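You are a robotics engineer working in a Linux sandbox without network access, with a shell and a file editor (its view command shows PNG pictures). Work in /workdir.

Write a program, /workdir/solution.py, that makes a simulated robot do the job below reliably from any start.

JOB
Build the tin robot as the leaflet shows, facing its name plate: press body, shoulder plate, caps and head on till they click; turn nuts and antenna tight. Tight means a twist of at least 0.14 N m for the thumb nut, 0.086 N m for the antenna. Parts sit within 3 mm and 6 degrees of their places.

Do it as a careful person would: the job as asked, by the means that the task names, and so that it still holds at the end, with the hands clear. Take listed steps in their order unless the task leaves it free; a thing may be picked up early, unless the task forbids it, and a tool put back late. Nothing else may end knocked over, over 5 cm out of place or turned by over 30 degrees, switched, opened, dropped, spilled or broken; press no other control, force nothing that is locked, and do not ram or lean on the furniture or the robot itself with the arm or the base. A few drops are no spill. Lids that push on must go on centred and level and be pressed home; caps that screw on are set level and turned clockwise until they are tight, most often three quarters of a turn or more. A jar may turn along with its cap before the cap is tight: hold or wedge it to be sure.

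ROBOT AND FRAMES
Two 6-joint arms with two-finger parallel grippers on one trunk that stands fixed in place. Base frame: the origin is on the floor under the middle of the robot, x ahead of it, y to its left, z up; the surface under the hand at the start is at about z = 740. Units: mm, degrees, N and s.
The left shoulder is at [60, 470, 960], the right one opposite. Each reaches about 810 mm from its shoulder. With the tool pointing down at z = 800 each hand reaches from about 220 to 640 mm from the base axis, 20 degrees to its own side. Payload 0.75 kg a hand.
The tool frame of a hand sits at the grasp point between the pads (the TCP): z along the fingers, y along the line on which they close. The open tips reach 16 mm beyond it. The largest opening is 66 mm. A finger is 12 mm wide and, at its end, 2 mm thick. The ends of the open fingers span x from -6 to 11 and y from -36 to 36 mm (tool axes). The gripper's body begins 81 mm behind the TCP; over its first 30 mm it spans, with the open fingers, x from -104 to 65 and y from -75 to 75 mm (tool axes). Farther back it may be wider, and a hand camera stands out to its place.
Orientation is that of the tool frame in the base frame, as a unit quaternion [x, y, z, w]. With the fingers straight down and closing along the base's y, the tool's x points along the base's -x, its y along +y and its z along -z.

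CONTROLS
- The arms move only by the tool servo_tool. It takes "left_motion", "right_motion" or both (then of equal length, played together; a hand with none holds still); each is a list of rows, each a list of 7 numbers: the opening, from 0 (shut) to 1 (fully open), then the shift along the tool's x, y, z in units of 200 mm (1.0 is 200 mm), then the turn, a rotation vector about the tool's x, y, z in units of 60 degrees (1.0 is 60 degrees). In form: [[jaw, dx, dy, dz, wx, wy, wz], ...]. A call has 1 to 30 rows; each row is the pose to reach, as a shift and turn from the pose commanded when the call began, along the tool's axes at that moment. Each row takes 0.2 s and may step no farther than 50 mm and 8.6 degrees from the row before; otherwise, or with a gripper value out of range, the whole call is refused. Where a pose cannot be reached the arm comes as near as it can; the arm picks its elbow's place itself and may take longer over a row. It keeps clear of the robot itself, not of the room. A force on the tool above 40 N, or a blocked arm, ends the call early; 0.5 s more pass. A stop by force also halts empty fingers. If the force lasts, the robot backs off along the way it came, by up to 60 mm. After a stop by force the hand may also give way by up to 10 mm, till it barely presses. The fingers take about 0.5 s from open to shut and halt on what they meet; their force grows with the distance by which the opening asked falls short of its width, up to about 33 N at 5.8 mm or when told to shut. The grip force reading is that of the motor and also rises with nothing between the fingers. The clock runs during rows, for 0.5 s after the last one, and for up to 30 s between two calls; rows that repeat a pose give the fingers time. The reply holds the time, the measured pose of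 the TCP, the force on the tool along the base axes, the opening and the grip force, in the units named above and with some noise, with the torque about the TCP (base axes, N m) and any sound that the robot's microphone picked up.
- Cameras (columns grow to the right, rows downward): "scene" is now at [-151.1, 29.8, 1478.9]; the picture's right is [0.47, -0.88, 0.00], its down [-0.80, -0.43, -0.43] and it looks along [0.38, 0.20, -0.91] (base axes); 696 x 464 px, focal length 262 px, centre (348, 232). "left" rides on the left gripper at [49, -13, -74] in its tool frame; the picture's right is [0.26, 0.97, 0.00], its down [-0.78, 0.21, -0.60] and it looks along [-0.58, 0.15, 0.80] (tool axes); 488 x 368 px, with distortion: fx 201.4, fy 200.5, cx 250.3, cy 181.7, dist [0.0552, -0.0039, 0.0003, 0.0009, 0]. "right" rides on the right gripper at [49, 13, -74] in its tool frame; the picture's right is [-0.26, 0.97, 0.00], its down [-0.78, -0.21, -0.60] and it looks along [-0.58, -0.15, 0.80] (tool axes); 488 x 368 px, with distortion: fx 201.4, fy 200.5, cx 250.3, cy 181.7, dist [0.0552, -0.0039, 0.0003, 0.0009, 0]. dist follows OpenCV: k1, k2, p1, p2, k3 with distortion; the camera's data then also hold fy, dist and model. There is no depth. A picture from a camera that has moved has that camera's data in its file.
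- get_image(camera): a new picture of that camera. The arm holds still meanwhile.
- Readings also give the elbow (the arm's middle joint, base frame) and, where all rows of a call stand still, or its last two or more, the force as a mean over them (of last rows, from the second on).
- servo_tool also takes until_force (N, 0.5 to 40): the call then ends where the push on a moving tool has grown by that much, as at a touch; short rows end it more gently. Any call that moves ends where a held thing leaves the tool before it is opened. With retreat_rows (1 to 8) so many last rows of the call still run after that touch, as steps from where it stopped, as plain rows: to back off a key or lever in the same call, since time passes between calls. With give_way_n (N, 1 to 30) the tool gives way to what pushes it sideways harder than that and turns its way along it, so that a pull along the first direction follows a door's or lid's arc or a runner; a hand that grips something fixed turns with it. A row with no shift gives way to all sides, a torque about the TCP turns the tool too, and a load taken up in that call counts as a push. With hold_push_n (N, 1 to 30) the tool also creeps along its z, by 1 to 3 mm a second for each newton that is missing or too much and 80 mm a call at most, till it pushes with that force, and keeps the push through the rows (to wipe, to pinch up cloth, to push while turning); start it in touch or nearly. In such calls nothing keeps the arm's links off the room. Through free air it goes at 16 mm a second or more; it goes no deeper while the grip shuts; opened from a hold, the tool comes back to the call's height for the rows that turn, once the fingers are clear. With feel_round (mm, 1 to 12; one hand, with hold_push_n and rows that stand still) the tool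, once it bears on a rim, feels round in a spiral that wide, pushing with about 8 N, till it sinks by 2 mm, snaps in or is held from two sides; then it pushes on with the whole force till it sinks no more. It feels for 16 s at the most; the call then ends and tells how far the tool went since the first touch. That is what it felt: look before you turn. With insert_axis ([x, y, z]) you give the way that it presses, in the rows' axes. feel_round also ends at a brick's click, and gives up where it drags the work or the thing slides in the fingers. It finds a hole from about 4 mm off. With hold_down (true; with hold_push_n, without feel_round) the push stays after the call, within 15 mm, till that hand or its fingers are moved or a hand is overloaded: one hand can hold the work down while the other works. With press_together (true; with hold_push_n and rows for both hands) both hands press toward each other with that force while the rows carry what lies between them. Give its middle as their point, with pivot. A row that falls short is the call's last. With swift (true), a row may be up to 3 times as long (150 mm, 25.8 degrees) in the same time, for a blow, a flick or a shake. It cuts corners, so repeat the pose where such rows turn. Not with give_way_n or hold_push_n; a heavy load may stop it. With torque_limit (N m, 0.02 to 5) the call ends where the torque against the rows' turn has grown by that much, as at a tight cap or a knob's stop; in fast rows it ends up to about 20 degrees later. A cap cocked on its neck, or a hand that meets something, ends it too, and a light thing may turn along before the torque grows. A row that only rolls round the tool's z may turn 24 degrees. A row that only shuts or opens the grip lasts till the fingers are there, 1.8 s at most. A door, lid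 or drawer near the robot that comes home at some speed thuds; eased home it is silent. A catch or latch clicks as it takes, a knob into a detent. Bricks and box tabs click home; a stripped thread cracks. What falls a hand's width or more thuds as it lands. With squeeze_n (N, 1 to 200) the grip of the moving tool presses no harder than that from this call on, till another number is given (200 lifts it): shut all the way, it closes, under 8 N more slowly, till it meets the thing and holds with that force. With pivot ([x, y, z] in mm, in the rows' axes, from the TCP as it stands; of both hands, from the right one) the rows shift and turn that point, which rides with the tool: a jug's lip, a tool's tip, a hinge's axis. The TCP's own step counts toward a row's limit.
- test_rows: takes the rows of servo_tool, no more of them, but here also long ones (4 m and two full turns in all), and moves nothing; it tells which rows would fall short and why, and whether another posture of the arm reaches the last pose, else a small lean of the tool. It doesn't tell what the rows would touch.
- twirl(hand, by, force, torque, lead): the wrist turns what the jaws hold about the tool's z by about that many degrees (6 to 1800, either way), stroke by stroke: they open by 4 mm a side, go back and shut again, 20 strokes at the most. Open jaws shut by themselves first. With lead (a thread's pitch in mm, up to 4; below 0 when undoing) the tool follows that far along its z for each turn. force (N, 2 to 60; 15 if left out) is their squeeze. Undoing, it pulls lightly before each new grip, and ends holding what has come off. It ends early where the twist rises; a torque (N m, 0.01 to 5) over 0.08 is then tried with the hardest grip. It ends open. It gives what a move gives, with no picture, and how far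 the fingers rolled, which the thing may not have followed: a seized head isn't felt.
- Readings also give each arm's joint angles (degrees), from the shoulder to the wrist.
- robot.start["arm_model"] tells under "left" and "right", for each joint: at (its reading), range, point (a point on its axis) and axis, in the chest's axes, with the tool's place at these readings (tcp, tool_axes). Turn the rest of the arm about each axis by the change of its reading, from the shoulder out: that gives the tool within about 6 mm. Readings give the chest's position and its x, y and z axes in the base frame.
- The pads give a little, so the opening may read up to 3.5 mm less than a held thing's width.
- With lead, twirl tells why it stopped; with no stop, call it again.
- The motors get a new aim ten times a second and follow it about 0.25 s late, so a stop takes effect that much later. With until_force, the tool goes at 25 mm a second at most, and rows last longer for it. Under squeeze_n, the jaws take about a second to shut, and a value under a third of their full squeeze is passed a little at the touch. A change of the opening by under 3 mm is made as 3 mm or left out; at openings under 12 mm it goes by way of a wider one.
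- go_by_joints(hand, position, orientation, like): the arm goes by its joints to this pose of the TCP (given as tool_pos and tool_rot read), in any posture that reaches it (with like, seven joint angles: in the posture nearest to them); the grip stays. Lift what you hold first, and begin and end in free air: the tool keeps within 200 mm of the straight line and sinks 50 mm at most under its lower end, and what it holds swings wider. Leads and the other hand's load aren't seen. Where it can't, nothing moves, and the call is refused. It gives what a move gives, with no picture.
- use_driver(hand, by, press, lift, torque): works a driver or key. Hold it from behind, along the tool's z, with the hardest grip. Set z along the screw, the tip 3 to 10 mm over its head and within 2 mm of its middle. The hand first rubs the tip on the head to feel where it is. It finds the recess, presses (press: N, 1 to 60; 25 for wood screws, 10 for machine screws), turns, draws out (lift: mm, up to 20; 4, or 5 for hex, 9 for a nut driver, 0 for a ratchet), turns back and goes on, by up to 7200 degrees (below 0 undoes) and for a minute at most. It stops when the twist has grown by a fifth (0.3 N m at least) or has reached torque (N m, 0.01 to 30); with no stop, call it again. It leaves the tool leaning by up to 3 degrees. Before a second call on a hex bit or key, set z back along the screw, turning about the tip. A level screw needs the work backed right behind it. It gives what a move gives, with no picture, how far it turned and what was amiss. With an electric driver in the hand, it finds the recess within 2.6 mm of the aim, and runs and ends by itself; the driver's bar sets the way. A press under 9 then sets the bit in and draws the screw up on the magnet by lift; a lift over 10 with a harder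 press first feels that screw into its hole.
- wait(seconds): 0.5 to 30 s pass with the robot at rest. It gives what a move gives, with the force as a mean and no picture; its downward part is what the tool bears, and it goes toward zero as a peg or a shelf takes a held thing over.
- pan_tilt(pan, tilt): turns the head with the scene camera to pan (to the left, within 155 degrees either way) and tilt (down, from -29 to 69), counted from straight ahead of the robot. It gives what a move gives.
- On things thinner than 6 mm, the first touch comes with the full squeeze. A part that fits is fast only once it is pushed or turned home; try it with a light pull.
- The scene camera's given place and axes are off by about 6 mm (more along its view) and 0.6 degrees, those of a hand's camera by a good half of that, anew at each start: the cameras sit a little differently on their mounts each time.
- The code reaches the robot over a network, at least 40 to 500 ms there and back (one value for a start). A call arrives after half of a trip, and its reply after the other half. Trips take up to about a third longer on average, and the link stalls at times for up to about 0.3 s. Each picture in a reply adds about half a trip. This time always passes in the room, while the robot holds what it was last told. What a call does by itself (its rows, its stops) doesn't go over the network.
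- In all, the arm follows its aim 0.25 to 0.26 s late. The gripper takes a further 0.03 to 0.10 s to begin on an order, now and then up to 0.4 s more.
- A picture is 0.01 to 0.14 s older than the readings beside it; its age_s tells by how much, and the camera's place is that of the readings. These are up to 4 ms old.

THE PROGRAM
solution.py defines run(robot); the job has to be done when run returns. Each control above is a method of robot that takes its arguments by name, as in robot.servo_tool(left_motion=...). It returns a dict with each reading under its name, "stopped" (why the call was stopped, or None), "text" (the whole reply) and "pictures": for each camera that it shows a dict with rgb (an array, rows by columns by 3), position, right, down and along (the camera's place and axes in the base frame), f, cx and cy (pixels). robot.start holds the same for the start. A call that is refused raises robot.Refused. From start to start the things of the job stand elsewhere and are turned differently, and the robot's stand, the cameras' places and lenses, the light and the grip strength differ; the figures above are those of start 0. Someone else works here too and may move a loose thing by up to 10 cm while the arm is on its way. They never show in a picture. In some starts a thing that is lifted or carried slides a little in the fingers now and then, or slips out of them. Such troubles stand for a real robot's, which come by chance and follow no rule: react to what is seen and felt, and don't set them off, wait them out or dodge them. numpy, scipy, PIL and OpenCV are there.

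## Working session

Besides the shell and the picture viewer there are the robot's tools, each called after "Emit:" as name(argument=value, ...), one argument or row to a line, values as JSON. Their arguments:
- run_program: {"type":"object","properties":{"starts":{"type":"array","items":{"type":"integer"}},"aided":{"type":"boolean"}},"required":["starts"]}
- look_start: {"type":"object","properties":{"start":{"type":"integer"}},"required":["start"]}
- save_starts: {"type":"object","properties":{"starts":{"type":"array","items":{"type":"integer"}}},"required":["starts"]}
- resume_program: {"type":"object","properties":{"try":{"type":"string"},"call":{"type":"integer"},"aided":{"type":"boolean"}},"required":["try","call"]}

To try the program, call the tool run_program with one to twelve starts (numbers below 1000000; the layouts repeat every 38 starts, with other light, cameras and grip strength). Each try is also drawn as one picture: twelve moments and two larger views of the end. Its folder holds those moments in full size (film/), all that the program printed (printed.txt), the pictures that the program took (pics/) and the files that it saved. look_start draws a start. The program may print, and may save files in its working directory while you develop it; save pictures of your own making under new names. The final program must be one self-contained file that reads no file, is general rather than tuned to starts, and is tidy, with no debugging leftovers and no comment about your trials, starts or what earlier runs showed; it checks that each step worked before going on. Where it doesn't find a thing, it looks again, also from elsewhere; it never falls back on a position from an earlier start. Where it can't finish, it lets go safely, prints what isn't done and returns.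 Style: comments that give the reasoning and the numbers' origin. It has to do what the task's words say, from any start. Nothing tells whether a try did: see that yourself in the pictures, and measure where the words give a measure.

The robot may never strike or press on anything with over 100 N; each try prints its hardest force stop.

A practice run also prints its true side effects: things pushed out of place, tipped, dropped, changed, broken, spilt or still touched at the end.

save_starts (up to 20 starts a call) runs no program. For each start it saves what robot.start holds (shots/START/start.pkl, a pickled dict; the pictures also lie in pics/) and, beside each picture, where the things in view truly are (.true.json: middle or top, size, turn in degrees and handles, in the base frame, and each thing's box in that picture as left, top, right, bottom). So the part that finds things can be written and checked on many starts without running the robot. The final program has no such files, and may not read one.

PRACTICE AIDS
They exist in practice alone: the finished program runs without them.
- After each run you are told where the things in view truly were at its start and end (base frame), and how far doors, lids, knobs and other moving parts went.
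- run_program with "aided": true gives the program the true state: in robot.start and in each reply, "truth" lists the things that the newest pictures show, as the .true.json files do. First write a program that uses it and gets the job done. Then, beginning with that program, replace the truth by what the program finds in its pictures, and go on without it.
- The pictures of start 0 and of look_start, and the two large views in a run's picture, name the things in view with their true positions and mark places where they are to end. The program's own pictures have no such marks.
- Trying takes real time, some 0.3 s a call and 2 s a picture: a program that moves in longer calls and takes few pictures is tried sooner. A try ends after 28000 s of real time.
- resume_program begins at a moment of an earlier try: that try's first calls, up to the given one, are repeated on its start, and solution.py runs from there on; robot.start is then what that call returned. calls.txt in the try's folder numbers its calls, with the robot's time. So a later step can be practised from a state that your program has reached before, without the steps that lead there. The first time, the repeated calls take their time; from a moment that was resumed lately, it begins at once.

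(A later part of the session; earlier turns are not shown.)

```bash
cd /workdir && cat src/h_handle.py
```

```text
# ---------------------------------------------------------------------------
# Picking parts up and setting them down, till the left hand holds one as it is to go on.
# ---------------------------------------------------------------------------

PAD = np.array([3.0, 0.0, 12.2])    # The middle of the pads in the tool's axes, 4 mm from the fingertips.
CORNER = shift(8.6, 0, 16.2)        # The corner of the fingertips that is lowest when the hand reaches far out.
STEEPEST = 56                       # With more lean than this, the cameras come down to the table.


class Grip:
    """Two faces to take a part by. A grip that isn't `final` only serves to move or turn the part.

    A `flat` grip is for a thin part that has fallen over: the fingertips' corners take it by its edges.
    With it, the part has to be let go `short` of its place, as the fingers are in the way."""

    def __init__(self, centre, axis, width, final=True, room=22.0, pad=PAD, flat=False, short=0.0):
        self.centre, self.axis, self.width, self.final = np.array(centre, float), axis, width, final
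        self.room, self.pad, self.flat, self.short = room, pad, flat, short


ON_AXIS = PAD * [0, 1, 1]           # What is to be twirled has to sit on the wrist's axis.
GRIPS = {
    # A rod slips out of the narrow fingertips when the stand is slid, so it is taken 16 mm deeper, and aslant.
    'stand': [Grip((s * 22, 6, 41), X, 5.6, room=14, pad=PAD - 16 * Z) for s in BOTH],
    'foot': [Grip((0, 0, 9), Y, 56.4), Grip((0, 0, 9), X, 31.4, False)],
    'leg': [Grip((0, 0, 36), X, 24), Grip((0, 0, 41), X, 24, False, pad=PAD + 1.5 * Z)],
    'hip': [Grip((0, 0, 9.8), Y, 45.1, room=12), Grip((0, 0, 2.5), Y, 56, False)],
    'nut': [Grip((0, 0, 8.5), X, 19.4, pad=ON_AXIS), Grip((0, 0, 5.5), X, 19.4, False)],
    # The body lies on its only side that is narrow enough for the fingers, so it is turned by a side wall.
    'body': [Grip((0, 0, 62), Y, 56)] + [Grip((x, y, z), X, 4, False, 18) for y, z, x in product((-12, 12), (66, 6), (-38, 38))],
    'motor': [Grip((0, 0, 30), X, 35.2), Grip((0, 0, 30), Y, 25.3), Grip((0, 0, 17), X, 35.2, False),
              Grip((0, 0, 17), Y, 25.3, False)],
    # Held at the outer end of its wing, the key leaves room for a hand that leans over the body.
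    'key': [Grip((2, 0, 4), Y, 3.8), Grip((6, 0, 9), Y, 3.8), Grip((0, 0, 10), X, 25.4, room=14, flat=True, short=12)],
    'panel': [Grip((0, 0, 30), Y, 3.8), Grip((0, 0, 29), X, 55.8, flat=True)],
    'shoulder': [Grip((0, 0, 29), Y, 11.8), Grip((0, 0, 29), X, 11.8)],
    'arm': [Grip((0, 0, 8.5), X, 20.8), Grip((0, -30, 8), X, 14.3, False)],
    'cap': [Grip((0, 0, 6.5), X, 21)],
    'ring': [Grip((0, 0, 6), X, 29.8)],
    # The pads have to cover the head's round ears, or they slide off them.
    # Lying, it can also be taken by its top and bottom, above its rod.
    'head': [Grip((0, 0, 28), Y, 41.6), Grip((0, 0, 20.3), X, 53.8, False, pad=PAD - 5 * Z)]
    + [Grip((*spot, 18.5), Z, 37, False) for spot in ((0, 11), (0, -11), (12, 0), (-12, 0))],
    'crown': [Grip((0, 0, 6), X, 31.4), Grip((0, 0, 3.5), X, 31.4, False)],
    'antenna': [Grip((0, 0, 8.5), X, 17.4, pad=ON_AXIS)],
}


class Grasp:
    """A grip with a direction for the hand; H is the tool's pose in the part's frame.

    The hand is spun about the part's z, skewed off the faces, and tilted about the line that it shuts on.
    A slewed grasp is also turned off the faces about the direction `up`; it only serves to fetch a far part nearer."""

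    def __init__(self, grip, spin, tilt, skew=0, slew=0, up=Z, room=None):
        self.grip, self.spin, self.tilt, self.skew, self.slew = grip, spin, tilt, skew, slew
        pole = X if grip.axis is Z else Z
        self.across = turn(pole, spin)[:3, :3] @ grip.axis
        axes = turn(up, slew)[:3, :3] @ np.c_[np.cross(self.across, -pole), self.across, -pole]
        self.H = pose(grip.centre, axes) @ turn(X, skew) @ turn(Y, tilt) @ shift(*-grip.pad)
        self.gape = min(grip.width / math.cos(slew * RAD) + (room or grip.room) + 0.3 * abs(slew), Arm.FULL)


@cache
def grasps(kind):
    spins = range(0, 360, ROUND if REPEAT.get(kind) == ROUND or kind == 'stand' else 180)
    # What stands in the rack can't be turned, but has some play in its slot; a skew gives 20 mm more reach.
    skews = (0, -6, 6) if kind in RACKED else (0,)
    tilts = [*range(-170, 181, 10), -55, -45, 45, 55]
    options = (Grasp(grip, spin, tilt, skew) for grip in GRIPS[kind] for spin in spins for tilt in tilts for skew in skews
               if not grip.flat or abs(tilt) >= 40 and not skew)

    def fits(grasp):
        balls = moved(grasp.H, hand_balls(grasp.gape))
        return SHAPES[kind].gaps(balls[:, :3], balls[:, 3]).min() >= 0

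    return list(filter(fits, options))


class Handler(Finder):
    BACK = 45.0     # The hand looks from this far before a grasp, and leaves by as much.
    FAR, UTMOST = 640, 770      # From the shoulder, along the table: beyond the one a hand has to lean; the other ends its reach.

    def tool_for(self, P, grasp):
        """The tool's pose for a grasp, lifted where a fingertip would come within 1.3 mm of the table."""
        T = P @ grasp.H
        lowest = apply(T, [(x, y * grasp.grip.width / 2, 16.2) for x in (-1.3, 8.6) for y in BOTH])[:, 2].min()
        return raised(T, np.clip(TABLE_Z + 1.3 - lowest, 0, 7 if grasp.grip.flat else 3))

    def room(self, arm, part, P, grasp, obstacles):
        """The readings for a grasp of the part at P, and the least gap on the way in; None if it can't be done."""
        T = self.tool_for(P, grasp)
        q = arm.posture(T)
        if q is None:
            return None
        way = [q] + [arm.posture(U, q, 2.0) for U in (T @ shift(0, 0, -20), T @ shift(0, 0, -self.BACK), raised(T, 30))]
        if any(p is None for p in way):
            return None
        gape = grasp.gape
        balls = np.concatenate([arm.balls(p, gape) for p in way[:3]])
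        if balls[:, 2].min() < TABLE_Z + 1.5 or part.shape.gaps(apply(inv(P), balls[:, :3]), balls[:, 3]).min() < 0:
            return None
        balls = np.r_[balls, arm.balls(way[3], grasp.grip.width)]
        # The fingertips may come close to the table; for this test they are lifted off it.
        balls[:, 2] = np.maximum(balls[:, 2], np.where(balls[:, 3] < 5, TABLE_Z + 12, 0))
        gap = self.gaps(arm, balls, obstacles, ()).min()
        return (q, gap) if gap > 2.5 else None

    def holds(self, arm, part, P, obstacles, options):
        """Yields those of the grasps that the arm can take the part by, with their costs; upright and near ones first."""
        if not options:
            return
        tools = P @ np.array([g.H for g in options])
        wrists = tools[:, :3, 3] - tools[:, :3, 2] * arm.linkage.hand - arm.linkage.shoulder
        lean, span = np.degrees(np.arccos(np.clip(-tools[:, 2, 2], -1, 1))), np.linalg.norm(wrists, axis=1)
        # The camera is best on the shoulder's side of the hand, where the wrist's roll is in its middle.
        roll = np.abs(wrap(np.degrees(np.arctan2(-tools[:, 1, 0], -tools[:, 0, 0]) - np.arctan2(wrists[:, 1], wrists[:, 0]))))
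        costs = lean + 0.1 * roll + 0.3 * np.maximum(span - 560, 0) + 0.2 * np.maximum(300 - span, 0)
        costs += [6 * abs(grasp.skew) + abs(grasp.slew) + 3 * GRIPS[part.kind].index(grasp.grip)
                  + 100 * grasp.grip.flat for grasp in options]
        # Chance keeps a grasp that has failed from being tried over and over.
        costs += 25 * part.misses * np.random.random(len(options))
        for k in np.argsort(costs):
            if lean[k] < STEEPEST and span[k] < 605 and abs(tools[k, 2, 1]) < 0.2:
                found = self.room(arm, part, P, options[k], obstacles)
                if found:
                    yield costs[k] + 3 * max(10 - found[1], 0), options[k]

    def best_holds(self, arm, part, obstacles, options, count=8):
        return sorted(islice(self.holds(arm, part, part.T, obstacles, options), count), key=lambda hold: hold[0])

    def spots(self, part, arm, obstacles):
        """Free places on the table for the part: near it, and well within the left arm's reach."""
        grid = np.stack(np.meshgrid(np.arange(200, 720, 15.0), np.arange(-600, 850, 15.0)), -1).reshape(-1, 2)
        radius = np.linalg.norm(np.sort(part.shape.high - part.shape.low)[1:]) / 2
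        grid = grid[self.beyond_table(grid) < -min(radius, 35) - 20]
        P, gaps = np.c_[grid, np.full(len(grid), TABLE_Z + 10)], np.full(len(grid), 30.0)
        for T, shape in obstacles:
            gaps = np.minimum(gaps, shape.gaps(apply(inv(T), P), np.full(len(P), radius)))
        reach, own = (np.linalg.norm(grid - a.linkage.shoulder[:2], axis=1) for a in (self.left, arm))
        costs = (0.15 * np.linalg.norm(grid - part.centre[:2], axis=1) - 2 * gaps + np.maximum(reach - 520, 0)
                 + 0.5 * np.maximum(320 - reach, 0) + 0.3 * np.maximum(own - 560, 0) + 0.6 * np.maximum(self.beyond_table(grid) + 90, 0))
        chosen = []
        for k in np.argsort(costs):
            if gaps[k] > 10 and own[k] < 720 and all(np.linalg.norm(grid[k] - spot) > 35 for spot in chosen):
                chosen.append(grid[k])
                if len(chosen) == 30:
                    break
        return chosen

    def places(self, arm, part, grasp, up, spot, obstacles):
        """Yields the poses in which the arm can set the part down from this grasp, with `up` upward."""
        if grasp.H[:3, 2] @ up > -math.cos(STEEPEST * RAD):
            return
        options = []
        for yaw in range(0, 360, 20):
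            P = shift(*spot) @ turn(Z, yaw) @ resting(part.shape, up)
            T = P @ grasp.H
            if np.linalg.norm(T[:3, 3] - T[:3, 2] * arm.linkage.hand - arm.linkage.shoulder) < 605:
                q = arm.posture(T)
                if q is not None:
                    options.append((abs(q[3]) + 0.3 * abs(q[5]) + 2 * max(45 - q[2], 0) + max(30 - q[4], 0), yaw, P))
        for _, _, P in sorted(options)[:10]:
            found = self.room(arm, part, P, grasp, obstacles)
            if found and found[1] > 6:
                yield P

    def next_move(self, part, finals, keep_out=(), ignored=()):
        """The arm and the grasp for the part's next move, and where to set it down (None: it stays in the hand).

        `finals` are the grasps that the part can go on with. With `keep_out`, it only has to leave those shapes.
        Returns None if no move gains anything."""
        obstacles = self.obstacles([part, part.host, *ignored])
        if not keep_out:
            for _, grasp in self.best_holds(self.left, part, obstacles, finals):
                return self.left, grasp, None
        up, later, every = part.T[2, :3], self.obstacles([part]) + list(keep_out), grasps(part.kind)
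        righting = [grasp for grasp in every if grasp.H[2, 2] < -math.cos(52 * RAD)]

        def upright(grasp, lean=40):
            # Where the hand would have to lean by over 45 degrees, the part is set down aslant and rocks upright.
            way = -grasp.H[:3, 2]
            return turn(np.cross(Z, way), angle_between(way, Z) - lean)[:3, 2] if way[2] < 0.7 else Z

        def can(arms, P, options):
            return any(next(self.holds(arm, part, P, later, options), None) for arm in arms)

        def nearer(P):
            reach, was = (np.linalg.norm((T[:3, 3] - self.left.linkage.shoulder)[:2]) for T in (P, part.T))
            return up[2] < 0.9 or bool(keep_out) or reach < was - 40 or can([self.left], P, every[::7]) and not can([self.left], part.T, every)

        # In the order of how much a move gains: which grasps serve, which way is up then, and what must hold there.
        aims = [(righting, upright, lambda P: can([self.left], P, finals)), (righting, upright, nearer)]
        if part.kind in RACKED and up[2] < 0.9:
            aims = [(every, lambda grasp: up, lambda P: can([self.left], P, finals))]
        if up[2] < -0.5:
            # What lies upside down is first set on its side; what can't stand there, aslant on an edge, to tip upright.
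            lean = 40 if any(abs(rest[2]) < 0.2 for rest in RESTS[part.kind]) else 52
            aims.append(([g for g in every if 0.5 < g.H[2, 2] < 0.65], lambda grasp: upright(grasp, lean), lambda P: True))
        if up[2] < 0.9:
            aims.append((every, lambda grasp: up, lambda P: can(self.arms, P, righting)))
        slewed = (Grasp(g.grip, g.spin, g.tilt, 0, slew, up) for g in every for slew in (0, -15, 15, -30, 30, -45, 45)
                  if abs(g.across @ up) < 0.1 and g.H[:3, 2] @ up < -0.5 and (part.kind not in RACKED or not slew) and part.host is None)
        aims.append((slewed, lambda grasp: up, lambda P: can(self.arms, P, righting)))
        for options, upward, serves in aims:
            options = list(options)
            picks = [(cost, arm, grasp) for arm in self.arms for cost, grasp in self.best_holds(arm, part, obstacles, options)]
            # A hand that leans reaches farther, so such grasps are tried too, after the best.
            picks += [(cost + 100, arm, grasp) for arm in self.arms for cost, grasp in
                      self.best_holds(arm, part, obstacles, [g for g in options if abs(g.tilt) >= 30], 4)]
            spots = {arm: self.spots(part, arm, later) for arm in {pick[1] for pick in picks}}
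            for first, last in ((0, 4), (4, 30)):
                for _, arm, grasp in sorted(picks, key=lambda pick: pick[0]):
                    for spot in spots[arm][first:last]:
                        tries = 1 if REPEAT.get(part.kind) == ROUND and upward(grasp) is Z else 5
                        for P in islice(self.places(arm, part, grasp, upward(grasp), spot, later), tries):
                            if serves(settled(part.shape, P)):
                                return arm, grasp, P
        return None

    def sight(self, arm, part, search):
        """Measures a part from where the hand is. One that was slid or rocked upright may have turned by some 20 degrees."""
        self.belief.loosen(part.guess, [1, 1, 0, 0, 0, 1.5] if part.host is None else np.full(6, 0.3))
        together = [part] + [other for other in self.parts if other.root is part.root and other is not part]
        arm.shoot()
        start = self.belief.save()
        for angle in (0, -12, 12, -24, 24) if part.host is None else (0,):
            if angle:
                self.belief.restore(start)
                self.belief.loosen(part.guess, [10, 10, 0, 0, 0, 6])
                part.guess.move([0, 0, 0, 0, 0, angle])
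            # Close up, half of the stand's edges are lost in what its rods mirror.
            if self.fit([arm], together, (8, 4, 2), 24 if angle else search)[part] > (0.65 if angle else FOUND + 0.1 * (not part.built)):
                break
        else:
            if part.built and part.host:
                raise Trouble('the %s is not seen in its place' % part.kind)
            self.seek(arm, part)
< truncated lines 241-252 >
... 25:
                part.misses = 0         # Someone has moved it, which is not the grasp's fault.
                return False
            if not self.room(arm, part, part.T, grasp, self.obstacles([part, part.host])):
                return False
            change = to_step(inv(before) @ part.T)
            if np.linalg.norm(change[:3]) < 3 and np.linalg.norm(change[3:]) < 6:
                break
            arm.glide(T @ shift(0, 0, -35))
        part.ups = RESTS[part.kind]
        # On a part that lies flat, the fingertips brush the table.
        T = raised(T, -2 * grip.flat)
        arm.land(T @ shift(0, 0, -30), T, 5, grasp.gape, not grip.flat)
        miss = to_step(inv(T) @ arm.T)
        note('  grasp miss', miss, arm.force, arm.bias)
        if miss[2] < -4 - grip.flat:
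            arm.glide(T @ shift(0, 0, -self.BACK))
            raise Trouble('the fingers met something on the way to the %s' % part.kind)
        arm.grip(0)
        for height in (2, 4):
            # Fingers that stay too wide have caught a wider step of the part, just below the grip.
            if arm.opening > grip.width + 1.5 and not grasp.slew and not grip.flat:
                note('  too wide', arm.opening)
                arm.grip(grasp.gape)
                arm.land(raised(T, height + 8), raised(T, height), 3)
                arm.grip(0)
        # The pads give, so the opening reads up to 3.5 mm under the width.
        if not max(grip.width - 5, 0.3) < arm.opening < (grasp.gape - 3 if grasp.slew else grip.width + 1.5):
            width = arm.opening
            arm.grip(grasp.gape)
            arm.glide(arm.T @ shift(0, 0, -self.BACK))
            raise Trouble('the fingers shut to %.1f mm on the %s' % (width, part.kind))
        return True

    def pick(self, arm, part, grasp):
        part.misses += 1
        if not self.close_on(arm, part, grasp):
            return False
        # The shutting fingers centre the part and square it up.
        held, grip = inv(arm.T) @ part.T, grasp.grip
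        middle, across = apply(held, grip.centre), held[:3, :3] @ grasp.across
        squared = turn(np.cross(across, Y), angle_between(across, Y) * (0.6 if grasp.slew and grip.width > 5 else 1))
        held = shift(middle[0], 0, middle[2]) @ squared @ shift(*-middle) @ held
        self.put(part, arm, held, [1.2, 0.3, 0.8, 1.5, 2, 1], grip.pad)
        arm.grasp, arm.stops, arm.failures = grasp, 0, 0
        arm.glide(raised(arm.T, 30), step=10)
        self.gauge([arm], part)
        part.misses = 0
        return True

    def empty(self, arm):
        width = arm.grasp.grip.width
        return arm.opening < max(min(width - 6, 0.7 * width), 0.3)

    def gauge(self, viewers, part, beside=(), enough=0.62):
        """Measures how the part sits in the hand. Till `enough` of its edges are found, it tries slides and swings."""
        arm = part.host
        if self.empty(arm):
            raise Trouble('the %s has left the fingers' % part.kind)
        if arm.grasp.slew:
            return
        for viewer in viewers:
            viewer.shoot()
        self.belief.loosen(part.guess, [0.6, 0.1, 0.6, 0.5, 1, 0.3])
        start, results = self.belief.save(), []
        slides = [(0, 0, 0)] + [(x, z, a) for a in (0, -12, 12) for x, z in ((0, 4), (4, 2), (-4, 2), (0, 8), (0, -4))]
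        for x, z, angle in slides:
            self.belief.restore(start)
            if results:
                self.belief.loosen(part.guess, [2, 0.5, 2, 2, 6, 2])
                part.guess.move([x, 0, z, 0, angle, 0])
            results.append((self.fit(viewers, [part, *beside], (8, 4, 2))[part], self.belief.save()))
            if results[-1][0] > enough:
                break
            if len(results) == 1 and part in self.hidden:
                return
        found, best = max(results, key=lambda result: result[0] + 0.08 * (result is results[0]))
        self.belief.restore(best)
        note('  in hand', to_step(arm.grasp.H @ inv(arm.T) @ part.T), arm.opening)
        # Against a background of its own colour a part shows few edges, so one that was seen before is given more credit.
        if found < (0.75 * FOUND if beside else FOUND):
            raise Trouble('the %s is not seen in the fingers' % part.kind)

    def let_go(self, arm, gape, back):
        """Opens the fingers and draws them back, or else up."""
        arm.grip(gape)
        ways = [arm.T @ shift(0, 0, -back), raised(arm.T, back), arm.T @ shift(0, 0, -back / 2)]
        arm.glide(next((T for T in ways if arm.posture(T, arm.q, 1.0) is not None), ways[-1]), step=12)

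    def lowered(self, arm, P):
        """The part's pose P, turned about the upright so that the hand keeps the heading that was planned for it."""
        M = P @ arm.grasp.H @ inv(arm.T) @ arm.held.T @ inv(P)
        middle = shift(*apply(P, arm.held.shape.centre))
        return middle @ turn(Z, heading([M[0, 0] + M[1, 1], M[1, 0] - M[0, 1]])) @ inv(middle) @ P

    def feel_down(self, arm):
        """Lowers a part that sits in the fingers nobody knows how, till it keeps the soft arm from following."""
        top, part = arm.T, arm.held
        for depth in range(4, 60, 4):
            arm.glide(raised(top, -depth), step=4)
            if arm.T[2, 3] > top[2, 3] - depth + 3:
                break
        note('  felt down', depth, arm.force)
        self.lose(part)
        self.let_go(arm, arm.opening + 20, self.BACK)

    def set_down(self, arm, P):
        part = arm.held
        self.park(arm.other)
        start = arm.posture(raised(self.lowered(arm, P) @ inv(part.T) @ arm.T, 25), None, 0.5)
        if start is None:
            raise Trouble('the %s can not be set down as it is held' % part.kind)
        self.travel(arm, start)
        try:
            self.gauge([arm], part)
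        except Trouble:
            if not self.empty(arm):
                self.feel_down(arm)
            raise
        P = self.lowered(arm, P)
        T = P @ inv(part.T) @ arm.T
        # It is aimed 1 mm into the table, so that the part surely stands before the fingers open.
        arm.land(raised(T, 15), raised(T, -1), 3, free=False)
        note('  set down miss', to_step(inv(T) @ arm.T), arm.force)
        P = shift(*((part.centre - apply(P, part.shape.centre)) * [1, 1, 0])) @ P
        self.lay(part, settled(part.shape, P), 2, 3)
        self.let_go(arm, arm.grasp.gape, self.BACK)
        # What was held askew has swung in the fingers, what can't stand has tipped over, and a thin part may have.
        if part.kind in RACKED:
            part.ups = RESTS[part.kind]
        if (arm.grasp.slew or 0.17 < part.T[2, 2] < 0.9
                or part.kind in RACKED and self.look([arm], [part], reaches=(8, 4, 2), search=12)[part] < 0.58):
            point = part.centre
            self.lose(part)
            self.inspect(point)
            if not part.guess:
                raise Trouble('the %s was not seen again after it was set down' % part.kind)

    def put_away(self, arm):
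        """Sets down what the hand holds, with as little turning as may be. If that has failed twice,
        the part is lowered by feel: over a free spot if there is a way to one, or else where it is."""
        part, obstacles = arm.held, self.obstacles()
        spots, arm.grasp = self.spots(part, arm, obstacles), copy(arm.grasp)
        arm.grasp.H, arm.failures = inv(part.T) @ arm.T, arm.failures + 1
        ups = sorted(RESTS[part.kind], key=lambda up: -up @ part.T[2, :3])
        for up, spot in product(ups, spots[arm.failures - 1:] if arm.failures < 3 else []):
            for P in self.places(arm, part, arm.grasp, up, spot, obstacles):
                return self.set_down(arm, P)
        height = TABLE_Z + 30 + max(self.load(arm)[:, 2].max(), 16)
        postures = (arm.posture(downward([*spot, height], heading(spot - arm.linkage.shoulder[:2]))) for spot in spots)
        for q in islice((q for q in postures if q is not None), 2):
            if self.route(arm, q) is not None:
                self.travel(arm, q)
                break
        part.misses = 2
        self.feel_down(arm)

    def shove(self, point, radius):
        """Pushes a thing that can't be made out or gripped with the fingertips, so that it comes to lie in the open."""
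        obstacles, options = self.obstacles(), []
        for arm, yaw in product(self.arms, range(0, 360, 30)):
            frame = shift(*point[:2], TABLE_Z) @ turn(Z, yaw)
            end = apply(frame, [[30 + radius, 0, 10]])
            if arm.held or self.beyond_table(end[0]) > -40:
                continue
            crowded = -min(shape.gaps(apply(inv(T), end), np.array([radius]))[0] for T, shape in obstacles)
            # Chance keeps a second try from being the same as the first.
            cost = 2 * crowded + 0.3 * abs(np.linalg.norm(end - arm.linkage.shoulder) - 480) + 30 * np.random.random()
            # The fingertips pass 6 mm over the table, or as far over the stand's plate.
            for height, half, pitch, lean in product((6, 21), (0, 180), (0, -20, 20, -40, 40), (0, -25, 25)):
                hand = shift(0, 0, height) @ turn(X, lean) @ downward(np.zeros(3), half, pitch) @ shift(-3.6, 0, -16.2)
                path = [frame @ shift(x, 0, z) @ hand for x, z in ((-radius - 12, 60), (-radius - 12, 0), (0, 0), (30, 0), (20, 60))]
                options.append((cost + abs(pitch) + abs(lean) + 3 * height, arm, path))
        for _, arm, path in sorted(options, key=lambda option: option[0]):
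            way = [arm.posture(T) for T in path]
            if all(q is not None and np.abs(q - way[0]).max() < 50 for q in way) and all(
                    self.gaps(arm, arm.balls(q, 12), obstacles, ()).min() > 2 for q in way):
                note('shove', arm.side, point, path[3][:3, 3] - path[2][:3, 3], path[2][:3, 2:])
                self.park(arm.other)
                self.travel(arm, way[0], 12)
                arm.glide(*path[1:], step=8)
                return

    def rake_from(self, part):
        """An arm, and a pose in which its shut fingers rest on the part: behind its far edge if they reach so far,
        or else on its top. Returns None if they don't reach it at all."""
        obstacles, heights = self.obstacles([part]), np.arange(3.0, 85, 1.5)
        for beyond, arm, pitch, yaw in product(range(60, -45, -3), self.arms, (35, 45, 52, 57), (0, -20, 20)):
            way = (part.centre - arm.linkage.shoulder) * [1, 1, 0]
            if arm.held or np.linalg.norm(way) + beyond > self.UTMOST:
                continue
            T = downward([*(part.centre + beyond * unit(way))[:2], TABLE_Z], heading(way) + yaw, pitch) @ inv(CORNER)
            balls = np.concatenate([moved(inv(part.T) @ raised(T, height), hand_balls(0)) for height in heights])
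            touching = part.shape.gaps(balls[:, :3], balls[:, 3]).reshape(len(heights), -1).min(1) < 0
            T = raised(T, heights[touching].max(initial=0))
            postures = [arm.posture(U) for U in (T, raised(T, 30), self.drawn_in(arm, T))]
            if touching.any() and all(q is not None for q in postures):
                balls = np.concatenate([arm.balls(q, jaw) for q, jaw in zip(postures, (0, Arm.FULL, 0))])
                if self.gaps(arm, balls, obstacles, ()).min() > 4:
                    return arm, T
        return None

    def drawn_in(self, arm, T):
        """Where a raking hand ends: 45 mm nearer, and steeper, which keeps the wrist clear of its dead point."""
        return shift(*(45 * unit((arm.linkage.shoulder - T[:3, 3]) * [1, 1, 0]))) @ T @ CORNER @ turn(Y, 10) @ inv(CORNER)

    def rake(self, part, arm, T):
        """Draws a part that is too far for any grasp nearer, with the fingers bearing on it by 5 N."""
        planned, up = part.centre, part.T[2, :3]
        self.park(arm.other)
        self.travel(arm, arm.posture(raised(T, 30)), Arm.FULL)
        self.sight(arm, part, 24)
        T = shift(*(part.centre - planned)) @ T
        note('rake', part.kind, arm.side, part.centre, T[:3, 3], T[:3, 2])
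        arm.grip(0)
        arm.land(raised(T, 20), T, 4, free=False)
        arm.play([aim + arm.bend(-5 * Z) for aim in arm.lead(arm.line([T, self.drawn_in(arm, T)], 4, arm.q), arm.q)])
        note('  raked', arm.T[:3, 3] - T[:3, 3], arm.force)
        self.lose(part)
        part.ups = [rest for rest in part.ups if rest @ up > -0.5]      # It may have tipped, but not turned over.
        arm.glide(raised(arm.T, 45))

    def dislodge(self, part):
        """Changes how a part lies that no hand can get at, after which it has to be found anew."""
        far = min(np.linalg.norm((part.centre - arm.linkage.shoulder)[:2]) for arm in self.arms) > self.FAR
        if far and (start := self.rake_from(part)):
            self.rake(part, *start)
        else:
            self.lose(part)
            self.shove(part.whence, part.shape.radius)
        part.misses = 0

    def loose(self):
        return [part for part in self.parts if part.host is None and not part.built and part.kind != 'rack']

    def upright_grasps(self, part):
        return [g for g in grasps(part.kind) if g.grip.final and not g.tilt]

    def make_room(self, part, finals, keep_out):
        """Moves away a loose neighbour that keeps the hands from the part. Returns False if there is none."""
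        others = [other for other in self.loose() if other is not part]
        move = self.next_move(part, finals, keep_out, others)
        hands_room = [(shift(*part.centre[:2], TABLE_Z), Shape(rod(360, 0, 100, BLACK)))]
        for other in others if move else []:
            if not self.room(move[0], part, part.T, move[1], [(other.T, other.shape)]):
                note('blocker', other.kind, other.centre)
                self.fetch(other, self.upright_grasps(other), [*keep_out, *hands_room], False)
                return True
        return False

    def fetch(self, part, finals, keep_out=(), may_clear=True):
        """Moves the part till the left hand holds it by a final grasp, or till it has left the shapes `keep_out`."""
        for _ in range(8):
            stubborn = part.misses > 2 and part.host is None
            move = None if stubborn else self.next_move(part, finals, keep_out)
            if move is None:
                if may_clear and not stubborn and self.make_room(part, finals, keep_out):
                    continue
                if part.host is None:
                    self.dislodge(part)
                raise Trouble('no hand can get at the %s' % part.kind)
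            arm, grasp, place = move
            note('move', part.kind, arm.side, grasp.grip.centre, grasp.spin, grasp.tilt, grasp.slew, part.centre, place is not None and place[:3, 3])
            if self.pick(arm, part, grasp):
                if place is None:
                    return
                self.set_down(arm, place)
                if keep_out:
                    return
        raise Trouble('the %s could not be brought to hand' % part.kind)
```

```bash
cd /workdir && sed -n 1,330p src/i_build.py
```

```text
# ---------------------------------------------------------------------------
# Building: the left hand puts each part on while the right hand's camera watches from the side.
# ---------------------------------------------------------------------------

class Step:
    """One part's place in its host's frame. It goes in along `way`; `gates` are the distances
    from its place at which a hole has to meet a pin."""

    def __init__(self, kind, host, seat, gates, finish=None, stop=0.0, torque=0.0, way=-Z):
        self.kind, self.host, self.seat, self.gates = kind, host, shift(*seat), gates
        self.finish, self.stop, self.way, self.torque = finish, stop, way, torque
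        # A wide part that is blocked at one end swings in the fingers, and so lets the hand sink some way too.
        self.deep = 3.3 if kind in ('body', 'shoulder') else 2.3
        # How far in a part has to be to be pressed or let go; the panel slides down the rest of its slot by itself.
        self.enough = gates[-1] - 3 if finish == 'press' else gates[-1] - 7 if kind == 'panel' else stop + 2.5
        self.part, self.spin, self.pushes, self.begun, self.done = None, 0, 0, False, False


# The leaflet's order. The places follow from the parts' sizes: each rests on the one before.
STEPS = (
    [('foot', 'stand', (s * 22, -5.6, 15.5), (84.5, 73, 8.5)) for s in BOTH]
    + [('leg', 'stand', (s * 22, 6, 31.5), (68.5, 57)) for s in BOTH]
    + [('hip', 'stand', (0, 6, 77.5), (22.5, 11))]
    + [('nut', 'stand', (s * 22, 6, 88.5), (11.5,), 'screw', 6.2, 0.14) for s in BOTH]
    + [('body', 'hip', (0, 0, 5), (6.5,), 'press', 1),
       ('motor', 'body', (0, 3.8, 29), (43, 16.4)),
       ('key', 'body', (57.4, 3.8, 47.3), (37.3, 15.3), None, 0, 0, -X),
       ('panel', 'body', (0, -21.6, 30), (42, 35), None, 19),
       ('shoulder', 'body', (0, 0, 65.8), (6.2,), 'press')]
    + [('arm', 'shoulder', (s * 52, 0, 11.8), (23.6, 15.8)) for s in BOTH]
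    + [('cap', 'shoulder', (s * 52, 0, 27.6), (7.8,), 'press') for s in BOTH]
    + [('ring', 'shoulder', (0, 0, 11.8), (21, 9.3)),
       ('head', 'shoulder', (0, 0, 22.8), (10,), 'press'),
       ('crown', 'head', (0, 0, 37.6), (17.6,)),
       ('antenna', 'head', (0, 0, 47.8), (7.4,), 'screw', 4, 0.086)])
# Where the fingertips can push on a part that has to click, and their opening there.
PUSHES = {'body': ((0, 2.6, 29), 0), 'shoulder': ((0, 0, 11.8), 30), 'cap': ((0, 0, 15.8), 0), 'head': ((0, 0, 37), 18)}


class Swollen:
    """A shape with 10 mm to spare round it."""

    def __init__(self, shape):
        self.shape = shape

    def gaps(self, points, radii):
        return self.shape.gaps(points, radii + 10)


class Builder(Handler):
    HOVER = 7.0     # A part is lined up this far before its first gate.
    SWEEP = 93.0    # Half the stand's diagonal, with 12 mm to spare.

    def __init__(self, robot):
        super().__init__(robot)
        self.steps = [Step(*step) for step in STEPS]

    def built(self, kind):
        return next(part for part in self.kit if part.kind == kind and part.built)

    def corridor(self, start, end):
        """The room that the stand sweeps, turning as it may."""
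        sweep = Shape(rod(2 * self.SWEEP, 0, 100, BLACK))
        return [(shift(*point, TABLE_Z), sweep) for point in np.linspace(start, end, 2 + int(np.linalg.norm(end - start) / 40))]

    def within(self, part, shapes):
        balls = moved(part.T, part.shape.balls)
        return any(shape.gaps(apply(inv(T), balls[:, :3]), balls[:, 3]).min() < 0 for T, shape in shapes)

    def rack_gap(self, *corners):
        """How near the stand comes to the rack on ways through these points; sliding swings its corners by a third as far."""
        stand, rack = self.built('stand'), self.first('rack')
        corners = np.broadcast_arrays(stand.T[:2, 3], *corners)
        way = np.concatenate([np.linspace(a, b, 12) for a, b in zip(corners, corners[1:])])
        if not rack.guess:
            return np.full(way.shape[1], 99.0)
        slid = np.linalg.norm(np.diff(way, axis=0, prepend=way[:1]), axis=2).cumsum(0)
        edge = apply(rack.T, list(product(np.linspace(-75, 75, 9), (-22, 22), [0])))[:, :2]
        seen = np.abs((edge - way[:, :, None]) @ stand.T[:2, :2])
        square = np.linalg.norm(np.maximum(seen - stand.shape.high[:2], 0), axis=3).min(2)
        return np.maximum(square - slid / 3, np.linalg.norm(seen, axis=3).min(2) - self.SWEEP)[1:].min(0)

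    def choose_site(self):
        """Where to build, and where to slide the stand next; the rack has to stay, so the way may lead round it.

        Twirling needs an upright hand, which reaches 560 mm at the antenna's height."""
        here = self.built('stand').T[:2, 3]
        grid = np.stack(np.meshgrid(np.arange(280, 600, 10.0), np.arange(-50, 350, 10.0)), -1).reshape(-1, 2)
        grid = np.r_[[here], grid[self.beyond_table(grid) < -90]]
        left, right = (np.linalg.norm(grid - arm.linkage.shoulder[:2], axis=1) for arm in self.arms)
        length = np.linalg.norm(grid - here, axis=1)
        costs = (0.02 * np.maximum(left - 460, 0) + 0.02 * np.maximum(right - 780, 0) + 0.003 * length + (length > 0)
                 + 100 * ((left > 515) | (left < 340) | (right > 860)) + 2 * (self.rack_gap(grid) < 5) * (length > 0))
        costs += 0.012 * np.maximum(self.beyond_table(grid) + 170, 0)       # What falls should stay on the table.
        # The key goes in from 115 mm to the side, where the hand must still be able to lean either way.
        key = np.linalg.norm(grid + 115 * self.built('stand').T[:2, 0] - self.left.linkage.shoulder[:2], axis=1)
        costs += 0.04 * np.maximum(key - 515, 0)
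        # The right hand passes its parts over at the table's front edge, midway between the arms: that has to stay free.
        front = -self.table[np.argmin(self.table[:, 0]), 2] / self.table[:, 0].min()
        costs += 0.06 * np.maximum(220 - np.linalg.norm(grid - [max(front + 60, 300), 0], axis=1), 0)
        way = np.linspace(np.broadcast_to(here, grid.shape), grid, 12)
        for part in self.parts:
            if part.host is None and not part.built:
                gaps = cdist(way.reshape(-1, 2), apply(part.T, part.shape.balls[:, :3])[:, :2]).min(1).reshape(12, -1)
                if part.kind == 'rack':
                    costs += 2 * ramp(gaps[-1], 170, 100) + 30 * ramp(gaps[-1], 110, 80) * (length > 0)
                else:
                    costs += 0.3 * ramp(gaps[-1], 170, 100) + (gaps.min(0) < 100) * (length > 0)
        hemmed = np.zeros(len(grid))
        for T, shape in self.fixtures:
            P = apply(inv(T), np.c_[grid, np.full(len(grid), TABLE_Z + 10)])
            hemmed += 0.2 * (30 - shape.gaps(P, np.full(len(P), 150.0)))
        site = grid[np.argmin(costs + hemmed)]
        if self.rack_gap([site])[0] > 5:
            return site, site
        costs = (0.003 * (length + np.linalg.norm(grid - site, axis=1)) + 0.1 * np.maximum(15 - self.rack_gap(grid, site), 0)
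                 + 0.02 * np.maximum(left - 620, 0) + 0.1 * hemmed + 100 * (length < 40))
        return site, grid[np.argmin(costs)]

    def drag_stand(self, site):
        """The stand outweighs the hand's payload, so it is slid by the foot of its leading rod."""
        arm, stand = self.left, self.built('stand')
        way = np.r_[site - stand.T[:2, 3], 0]
        ahead = max(GRIPS['stand'], key=lambda grip: stand.T[:3, :3] @ grip.centre @ way)

        def aslant(grasp):
            return abs(np.cross(stand.T[:3, :3] @ grasp.across, unit(way))[2])

        others = self.obstacles([stand])
        holds = list(islice(self.holds(arm, stand, stand.T, others, [
            g for g in grasps('stand') if g.grip is ahead and abs(g.tilt) >= 20]), 120))
        holds.sort(key=lambda hold: hold[0] - 0.8 * min(abs(hold[1].tilt), 30) + 60 * aslant(hold[1]))
        for share, (_, grasp) in product((1, 0.7, 0.4), holds):
            # A pull along the pads makes the rod creep out of them within some 110 mm; a pull across them doesn't.
            pull = way * min(share, 80 / (aslant(grasp) * np.linalg.norm(way) + 1))
            if all(self.room(arm, stand, shift(*(pull * t)) @ stand.T, grasp, others) for t in (1, 0.5)):
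                note('drag', pull, grasp.spin, grasp.tilt, aslant(grasp))
                if self.close_on(arm, stand, grasp):
                    start = arm.T
                    arm.glide(shift(*pull) @ start, step=10)
                    self.lay(stand, shift(*((arm.T - start)[:3, 3] * [1, 1, 0])) @ stand.T, 8, 15)
                    arm.grip(grasp.gape)
                    arm.glide(arm.T @ shift(0, 0, -self.BACK), raised(arm.T @ shift(0, 0, -self.BACK), 45))
                    self.travel(arm, self.viewpoint(arm, stand.centre, (0, 25, -25), (0, 12, 25)), Arm.FULL)
                    self.sight(arm, stand, 24)
                return
        raise Trouble('the left hand can not get at the stand')

    def survey_stand(self):
        """Views of the stand from several sides place it, and teach both arms their true poses near it."""
        stand = self.built('stand')
        for arm in self.arms:
            facing = heading(stand.centre - arm.linkage.shoulder)
            views = [(0, 10, 260), (-70, 0, 210), (70, 0, 210), (0, 0, 170)] if arm is self.left else [(0, 35, 260), (-45, 45, 230), (45, 45, 230)]
            for yaw, pitch, distance in views:
                q = arm.posture(self.aimed(arm, stand.centre, downward(stand.centre, facing + yaw, pitch), distance))
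                if q is not None and self.gaps(arm, arm.balls(q), self.obstacles(), ()).min() > 15:
                    self.travel(arm, q, Arm.FULL)
                    self.sight(arm, stand, 24)
            self.park(arm)

    def prepare_site(self):
        stand = self.built('stand')
        for _ in range(9):
            site, stop = self.choose_site()
            note('site', site, stop, stand.T[:2, 3], heading(stand.T[:3, 0]))
            if np.linalg.norm(site - stand.T[:2, 3]) < 25:
                break
            corridor = self.corridor(stand.T[:2, 3], stop) + self.corridor(stop, site)
            for part in self.loose():
                if self.within(part, corridor):
                    self.fetch(part, self.upright_grasps(part), corridor)
            self.drag_stand(stop)
        self.survey_stand()
        self.clear_shadow()

    def clear_shadow(self):
        """Moves away the parts that no hand could get at once the robot has grown beside them."""
        stand, fixtures = self.built('stand'), self.fixtures
        places, robot = {'stand': stand.T}, []
        for step in self.steps:
            places[step.kind] = places[step.host] @ step.seat
            for part in self.loose():
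                if part.kind == step.kind:
                    finals, others = self.upright_grasps(part), self.loose()
                    try:
                        self.fixtures = fixtures + robot
                        shadowed = self.next_move(part, finals, (), others) is None
                    finally:
                        self.fixtures = fixtures
                    if shadowed:
                        note('shadowed', part.kind, part.centre)
                        self.fetch(part, finals, [(stand.T, Shape(rod(300, 0, 250, BLACK)))])
            robot.append((places[step.kind], Swollen(SHAPES[step.kind])))

    def goal(self, step, distance=0.0, spin=0.0):
        """The pose that the step's part is to have, this far before its place."""
        return self.built(step.host).T @ shift(*(-step.way * distance)) @ step.seat @ turn(Z, spin)

    def stroke(self, step, H, grip, spin, spare):
        """How good it is to put the part on with the tool at H in its frame; None if it can't be done.

        A plan keeps some degrees and millimetres to `spare`, since the part will sit a little otherwise in the hand."""
        arm, way, stop = self.left, [], step.stop + grip.short
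        for distance in (step.gates[0] + 20, step.gates[0], (step.gates[0] + stop) / 2, stop):
            way.append(arm.posture(self.goal(step, distance, spin) @ H, way[-1] if way else None, spare))
            if way[-1] is None:
                return None
        balls = np.concatenate([arm.balls(q, grip.width + 6) for q in way])
        gap = self.gaps(arm, balls, self.obstacles([step.part]), ()).min()
        if gap < spare - 4.5:
            return None
        # The other camera sees most when it looks between the fingers; a twirl needs the wrist's roll both ways.
        side = (self.goal(step, 0, spin) @ H)[:3, 0] @ unit((self.goal(step)[:3, 3] - self.right.linkage.shoulder) * [1, 1, 0])
        return 2 * min(gap, 8) + 8 * abs(side) - abs(way[0][5]) / (6 if step.finish == 'screw' else 20), way[0]

    def best_spin(self, step, H, grip, spare):
        options = [(self.stroke(step, H, grip, spin, spare), spin) for spin in range(0, 360, REPEAT.get(step.kind, 360))]
        return max(((found[0], spin) for found, spin in options if found), default=(0, None))[1]

    def final_grasps(self, step):
        @cache
        def serves(grip, spin, tilt):
            return self.best_spin(step, Grasp(grip, spin, tilt).H, grip, 3.5) is not None

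        steepest = 30 if step.kind in RACKED else 0
        return [g for g in grasps(step.kind) if g.grip.final and abs(g.tilt) <= steepest + 20 * g.grip.flat
                and serves(g.grip, g.spin % REPEAT.get(step.kind, 360), g.tilt)]

    def tool_at(self, step, distance, offset=np.zeros(6)):
        """The tool's pose that holds the part this far before its place, off by a small step in the host's axes."""
        goal = self.goal(step, distance)
        return goal @ from_step(offset) @ turn(Z, step.spin) @ inv(step.part.T) @ self.left.T

    def whereabouts(self, step):
        """How far the part is before its place, and its step from the line that it should go along."""
        error = to_step(inv(self.goal(step)) @ step.part.T @ turn(Z, -step.spin))
        distance = -error[:3] @ step.way
        error[:3] += distance * step.way
        return distance, error

    def push(self, step):
        return -self.left.force @ self.goal(step)[:3, :3] @ step.way

    def neighbours(self, step):
        """What is measured along with the step's part: its host first."""
        host = self.built(step.host)
        return [host] + [part for part in self.parts if part.built and part is not host and part is not step.part
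                         and np.linalg.norm(part.centre - self.goal(step)[:3, 3]) < part.shape.radius + 45]

    def line_up(self, step, viewers, distance):
        """Holds the part still, this far before its place, and measures it and the host with both cameras."""
        arm = self.left
        for _ in range(3):
            self.gauge(viewers, step.part, self.neighbours(step))
            if not self.robot_seen:
                raise Trouble('the stand is not where it was')
            now, error = self.whereabouts(step)
            note('  lined up', now, error, np.sqrt(np.diag(self.belief.doubt([Back(link) for link in self.built(step.host).chain[::-1]] + step.part.chain))))
            if np.linalg.norm(error[:3]) < 2.5 and np.linalg.norm(error[3:]) < 2 and abs(now - distance) < 4:
                return
            arm.land(self.tool_at(step, distance + 8), self.tool_at(step, distance), 2)

    def peck(self, step, gate, offset):
        """Tries the gate straight on; returns how deep the part went, and where. A blocked part presses with some 9 N."""
        # Winding the joints back draws the part out by another 3 mm, and it has to stay within the gate before.
        start = min([gate + 5] + [before - 5.5 for before in step.gates if before > gate])
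        self.left.land(self.tool_at(step, start, offset), self.tool_at(step, gate - 4.2, offset), 1.6, free=False)
        distance, error = self.whereabouts(step)
        note('  peck depth %.1f push %.1f' % (gate - distance, self.push(step)), error, offset[:3])
        if 0.5 < gate - distance < step.deep:
            # It is on a chamfer or in a tight hole, and gets twice the push.
            self.left.glide(self.tool_at(step, gate - 8, offset), step=2)
            note('  twice depth %.1f push %.1f' % (gate - self.whereabouts(step)[0], self.push(step)))
        return gate - self.whereabouts(step)[0], error[:3]

    def enter(self, step, gate, viewers):
        """Gets the hole onto its pin. A blocked peck makes the spots round it less likely; the next goes to the likeliest.

        The cameras are right to some 0.5 mm, seldom worse than 2 mm, and a landing scatters by 0.6 mm.
        Returns False if something stops the part well before the gate."""
        across = np.array([axis for axis in np.eye(3) if not axis @ step.way])
        spots = self.lead[:3] + np.array(list(product(np.linspace(-3, 3, 25), repeat=2))) @ across

        def near(points):
            return np.exp(-cdist(points, spots, 'sqeuclidean') / 2 / 0.6 ** 2)

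        odds, drift = (1.5 + cdist([self.lead[:3]], spots, 'sqeuclidean')[0]) ** -2.5, np.zeros(3)
        for count in range(1, 25):
            self.lead[:3] = spots[np.argmax(near(spots) @ odds)]
            depth, spot = self.peck(step, gate, self.lead - np.r_[drift, 0, 0, 0])
            if not -4 < depth < step.deep:
                self.lead[:3] -= drift
                return depth > 0
            # A chamfer or a pin may have kept the part from the spot that it was sent to, so both lose some of their odds.
            odds *= (1 - 0.6 * near([spot])[0]) * (1 - 0.3 * near([self.lead[:3]])[0])
            drift = np.clip(drift + 0.3 * np.clip(spot - self.lead[:3], -1.5, 1.5), -1.5, 1.5)
            if count % 6 == 0 or depth > 1.6:
                # The pecks may have shifted the part in the fingers.
                self.left.glide(self.tool_at(step, gate + 4), step=4)
                self.gauge(viewers, step.part, self.neighbours(step))
        raise Trouble('the %s does not go in' % step.kind)

    def slide(self, step, distance):
        arm = self.left
        arm.glide(self.tool_at(step, distance, self.lead), step=4)
        note('  slid', distance, *self.whereabouts(step), self.push(step))

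    def present(self, part):
        """The hand that holds a flat part sees it edge on, so the other camera is shown its face."""
        arm, spot = self.left, self.built('stand').T[:3, 3] + 215 * Z
        facing = heading(spot - self.right.linkage.shoulder)
        postures = [arm.posture(downward(spot, facing + yaw)) for yaw in (-75, -105, 75, 105)]
        self.travel(arm, min((q for q in postures if q is not None), key=lambda q: abs(q[5])))
        if self.watch(self.right, part.centre, [part]):
            self.belief.loosen(part.guess, [1, 0, 2, 0, 3, 0])
            self.gauge([self.right], part, enough=0.8)

    def approach(self, step):
        """Brings the held part before its first gate, and the right camera beside it."""
        arm, part = self.left, step.part
        if part.kind in RACKED and not arm.grasp.grip.flat:
            self.present(part)
        H = inv(part.T) @ arm.T
        spin = self.best_spin(step, H, arm.grasp.grip, 0.5)
        if spin is None:
            raise Trouble('the %s can not go on as it is held' % part.kind)
        step.spin, gate = spin, step.gates[0]
```

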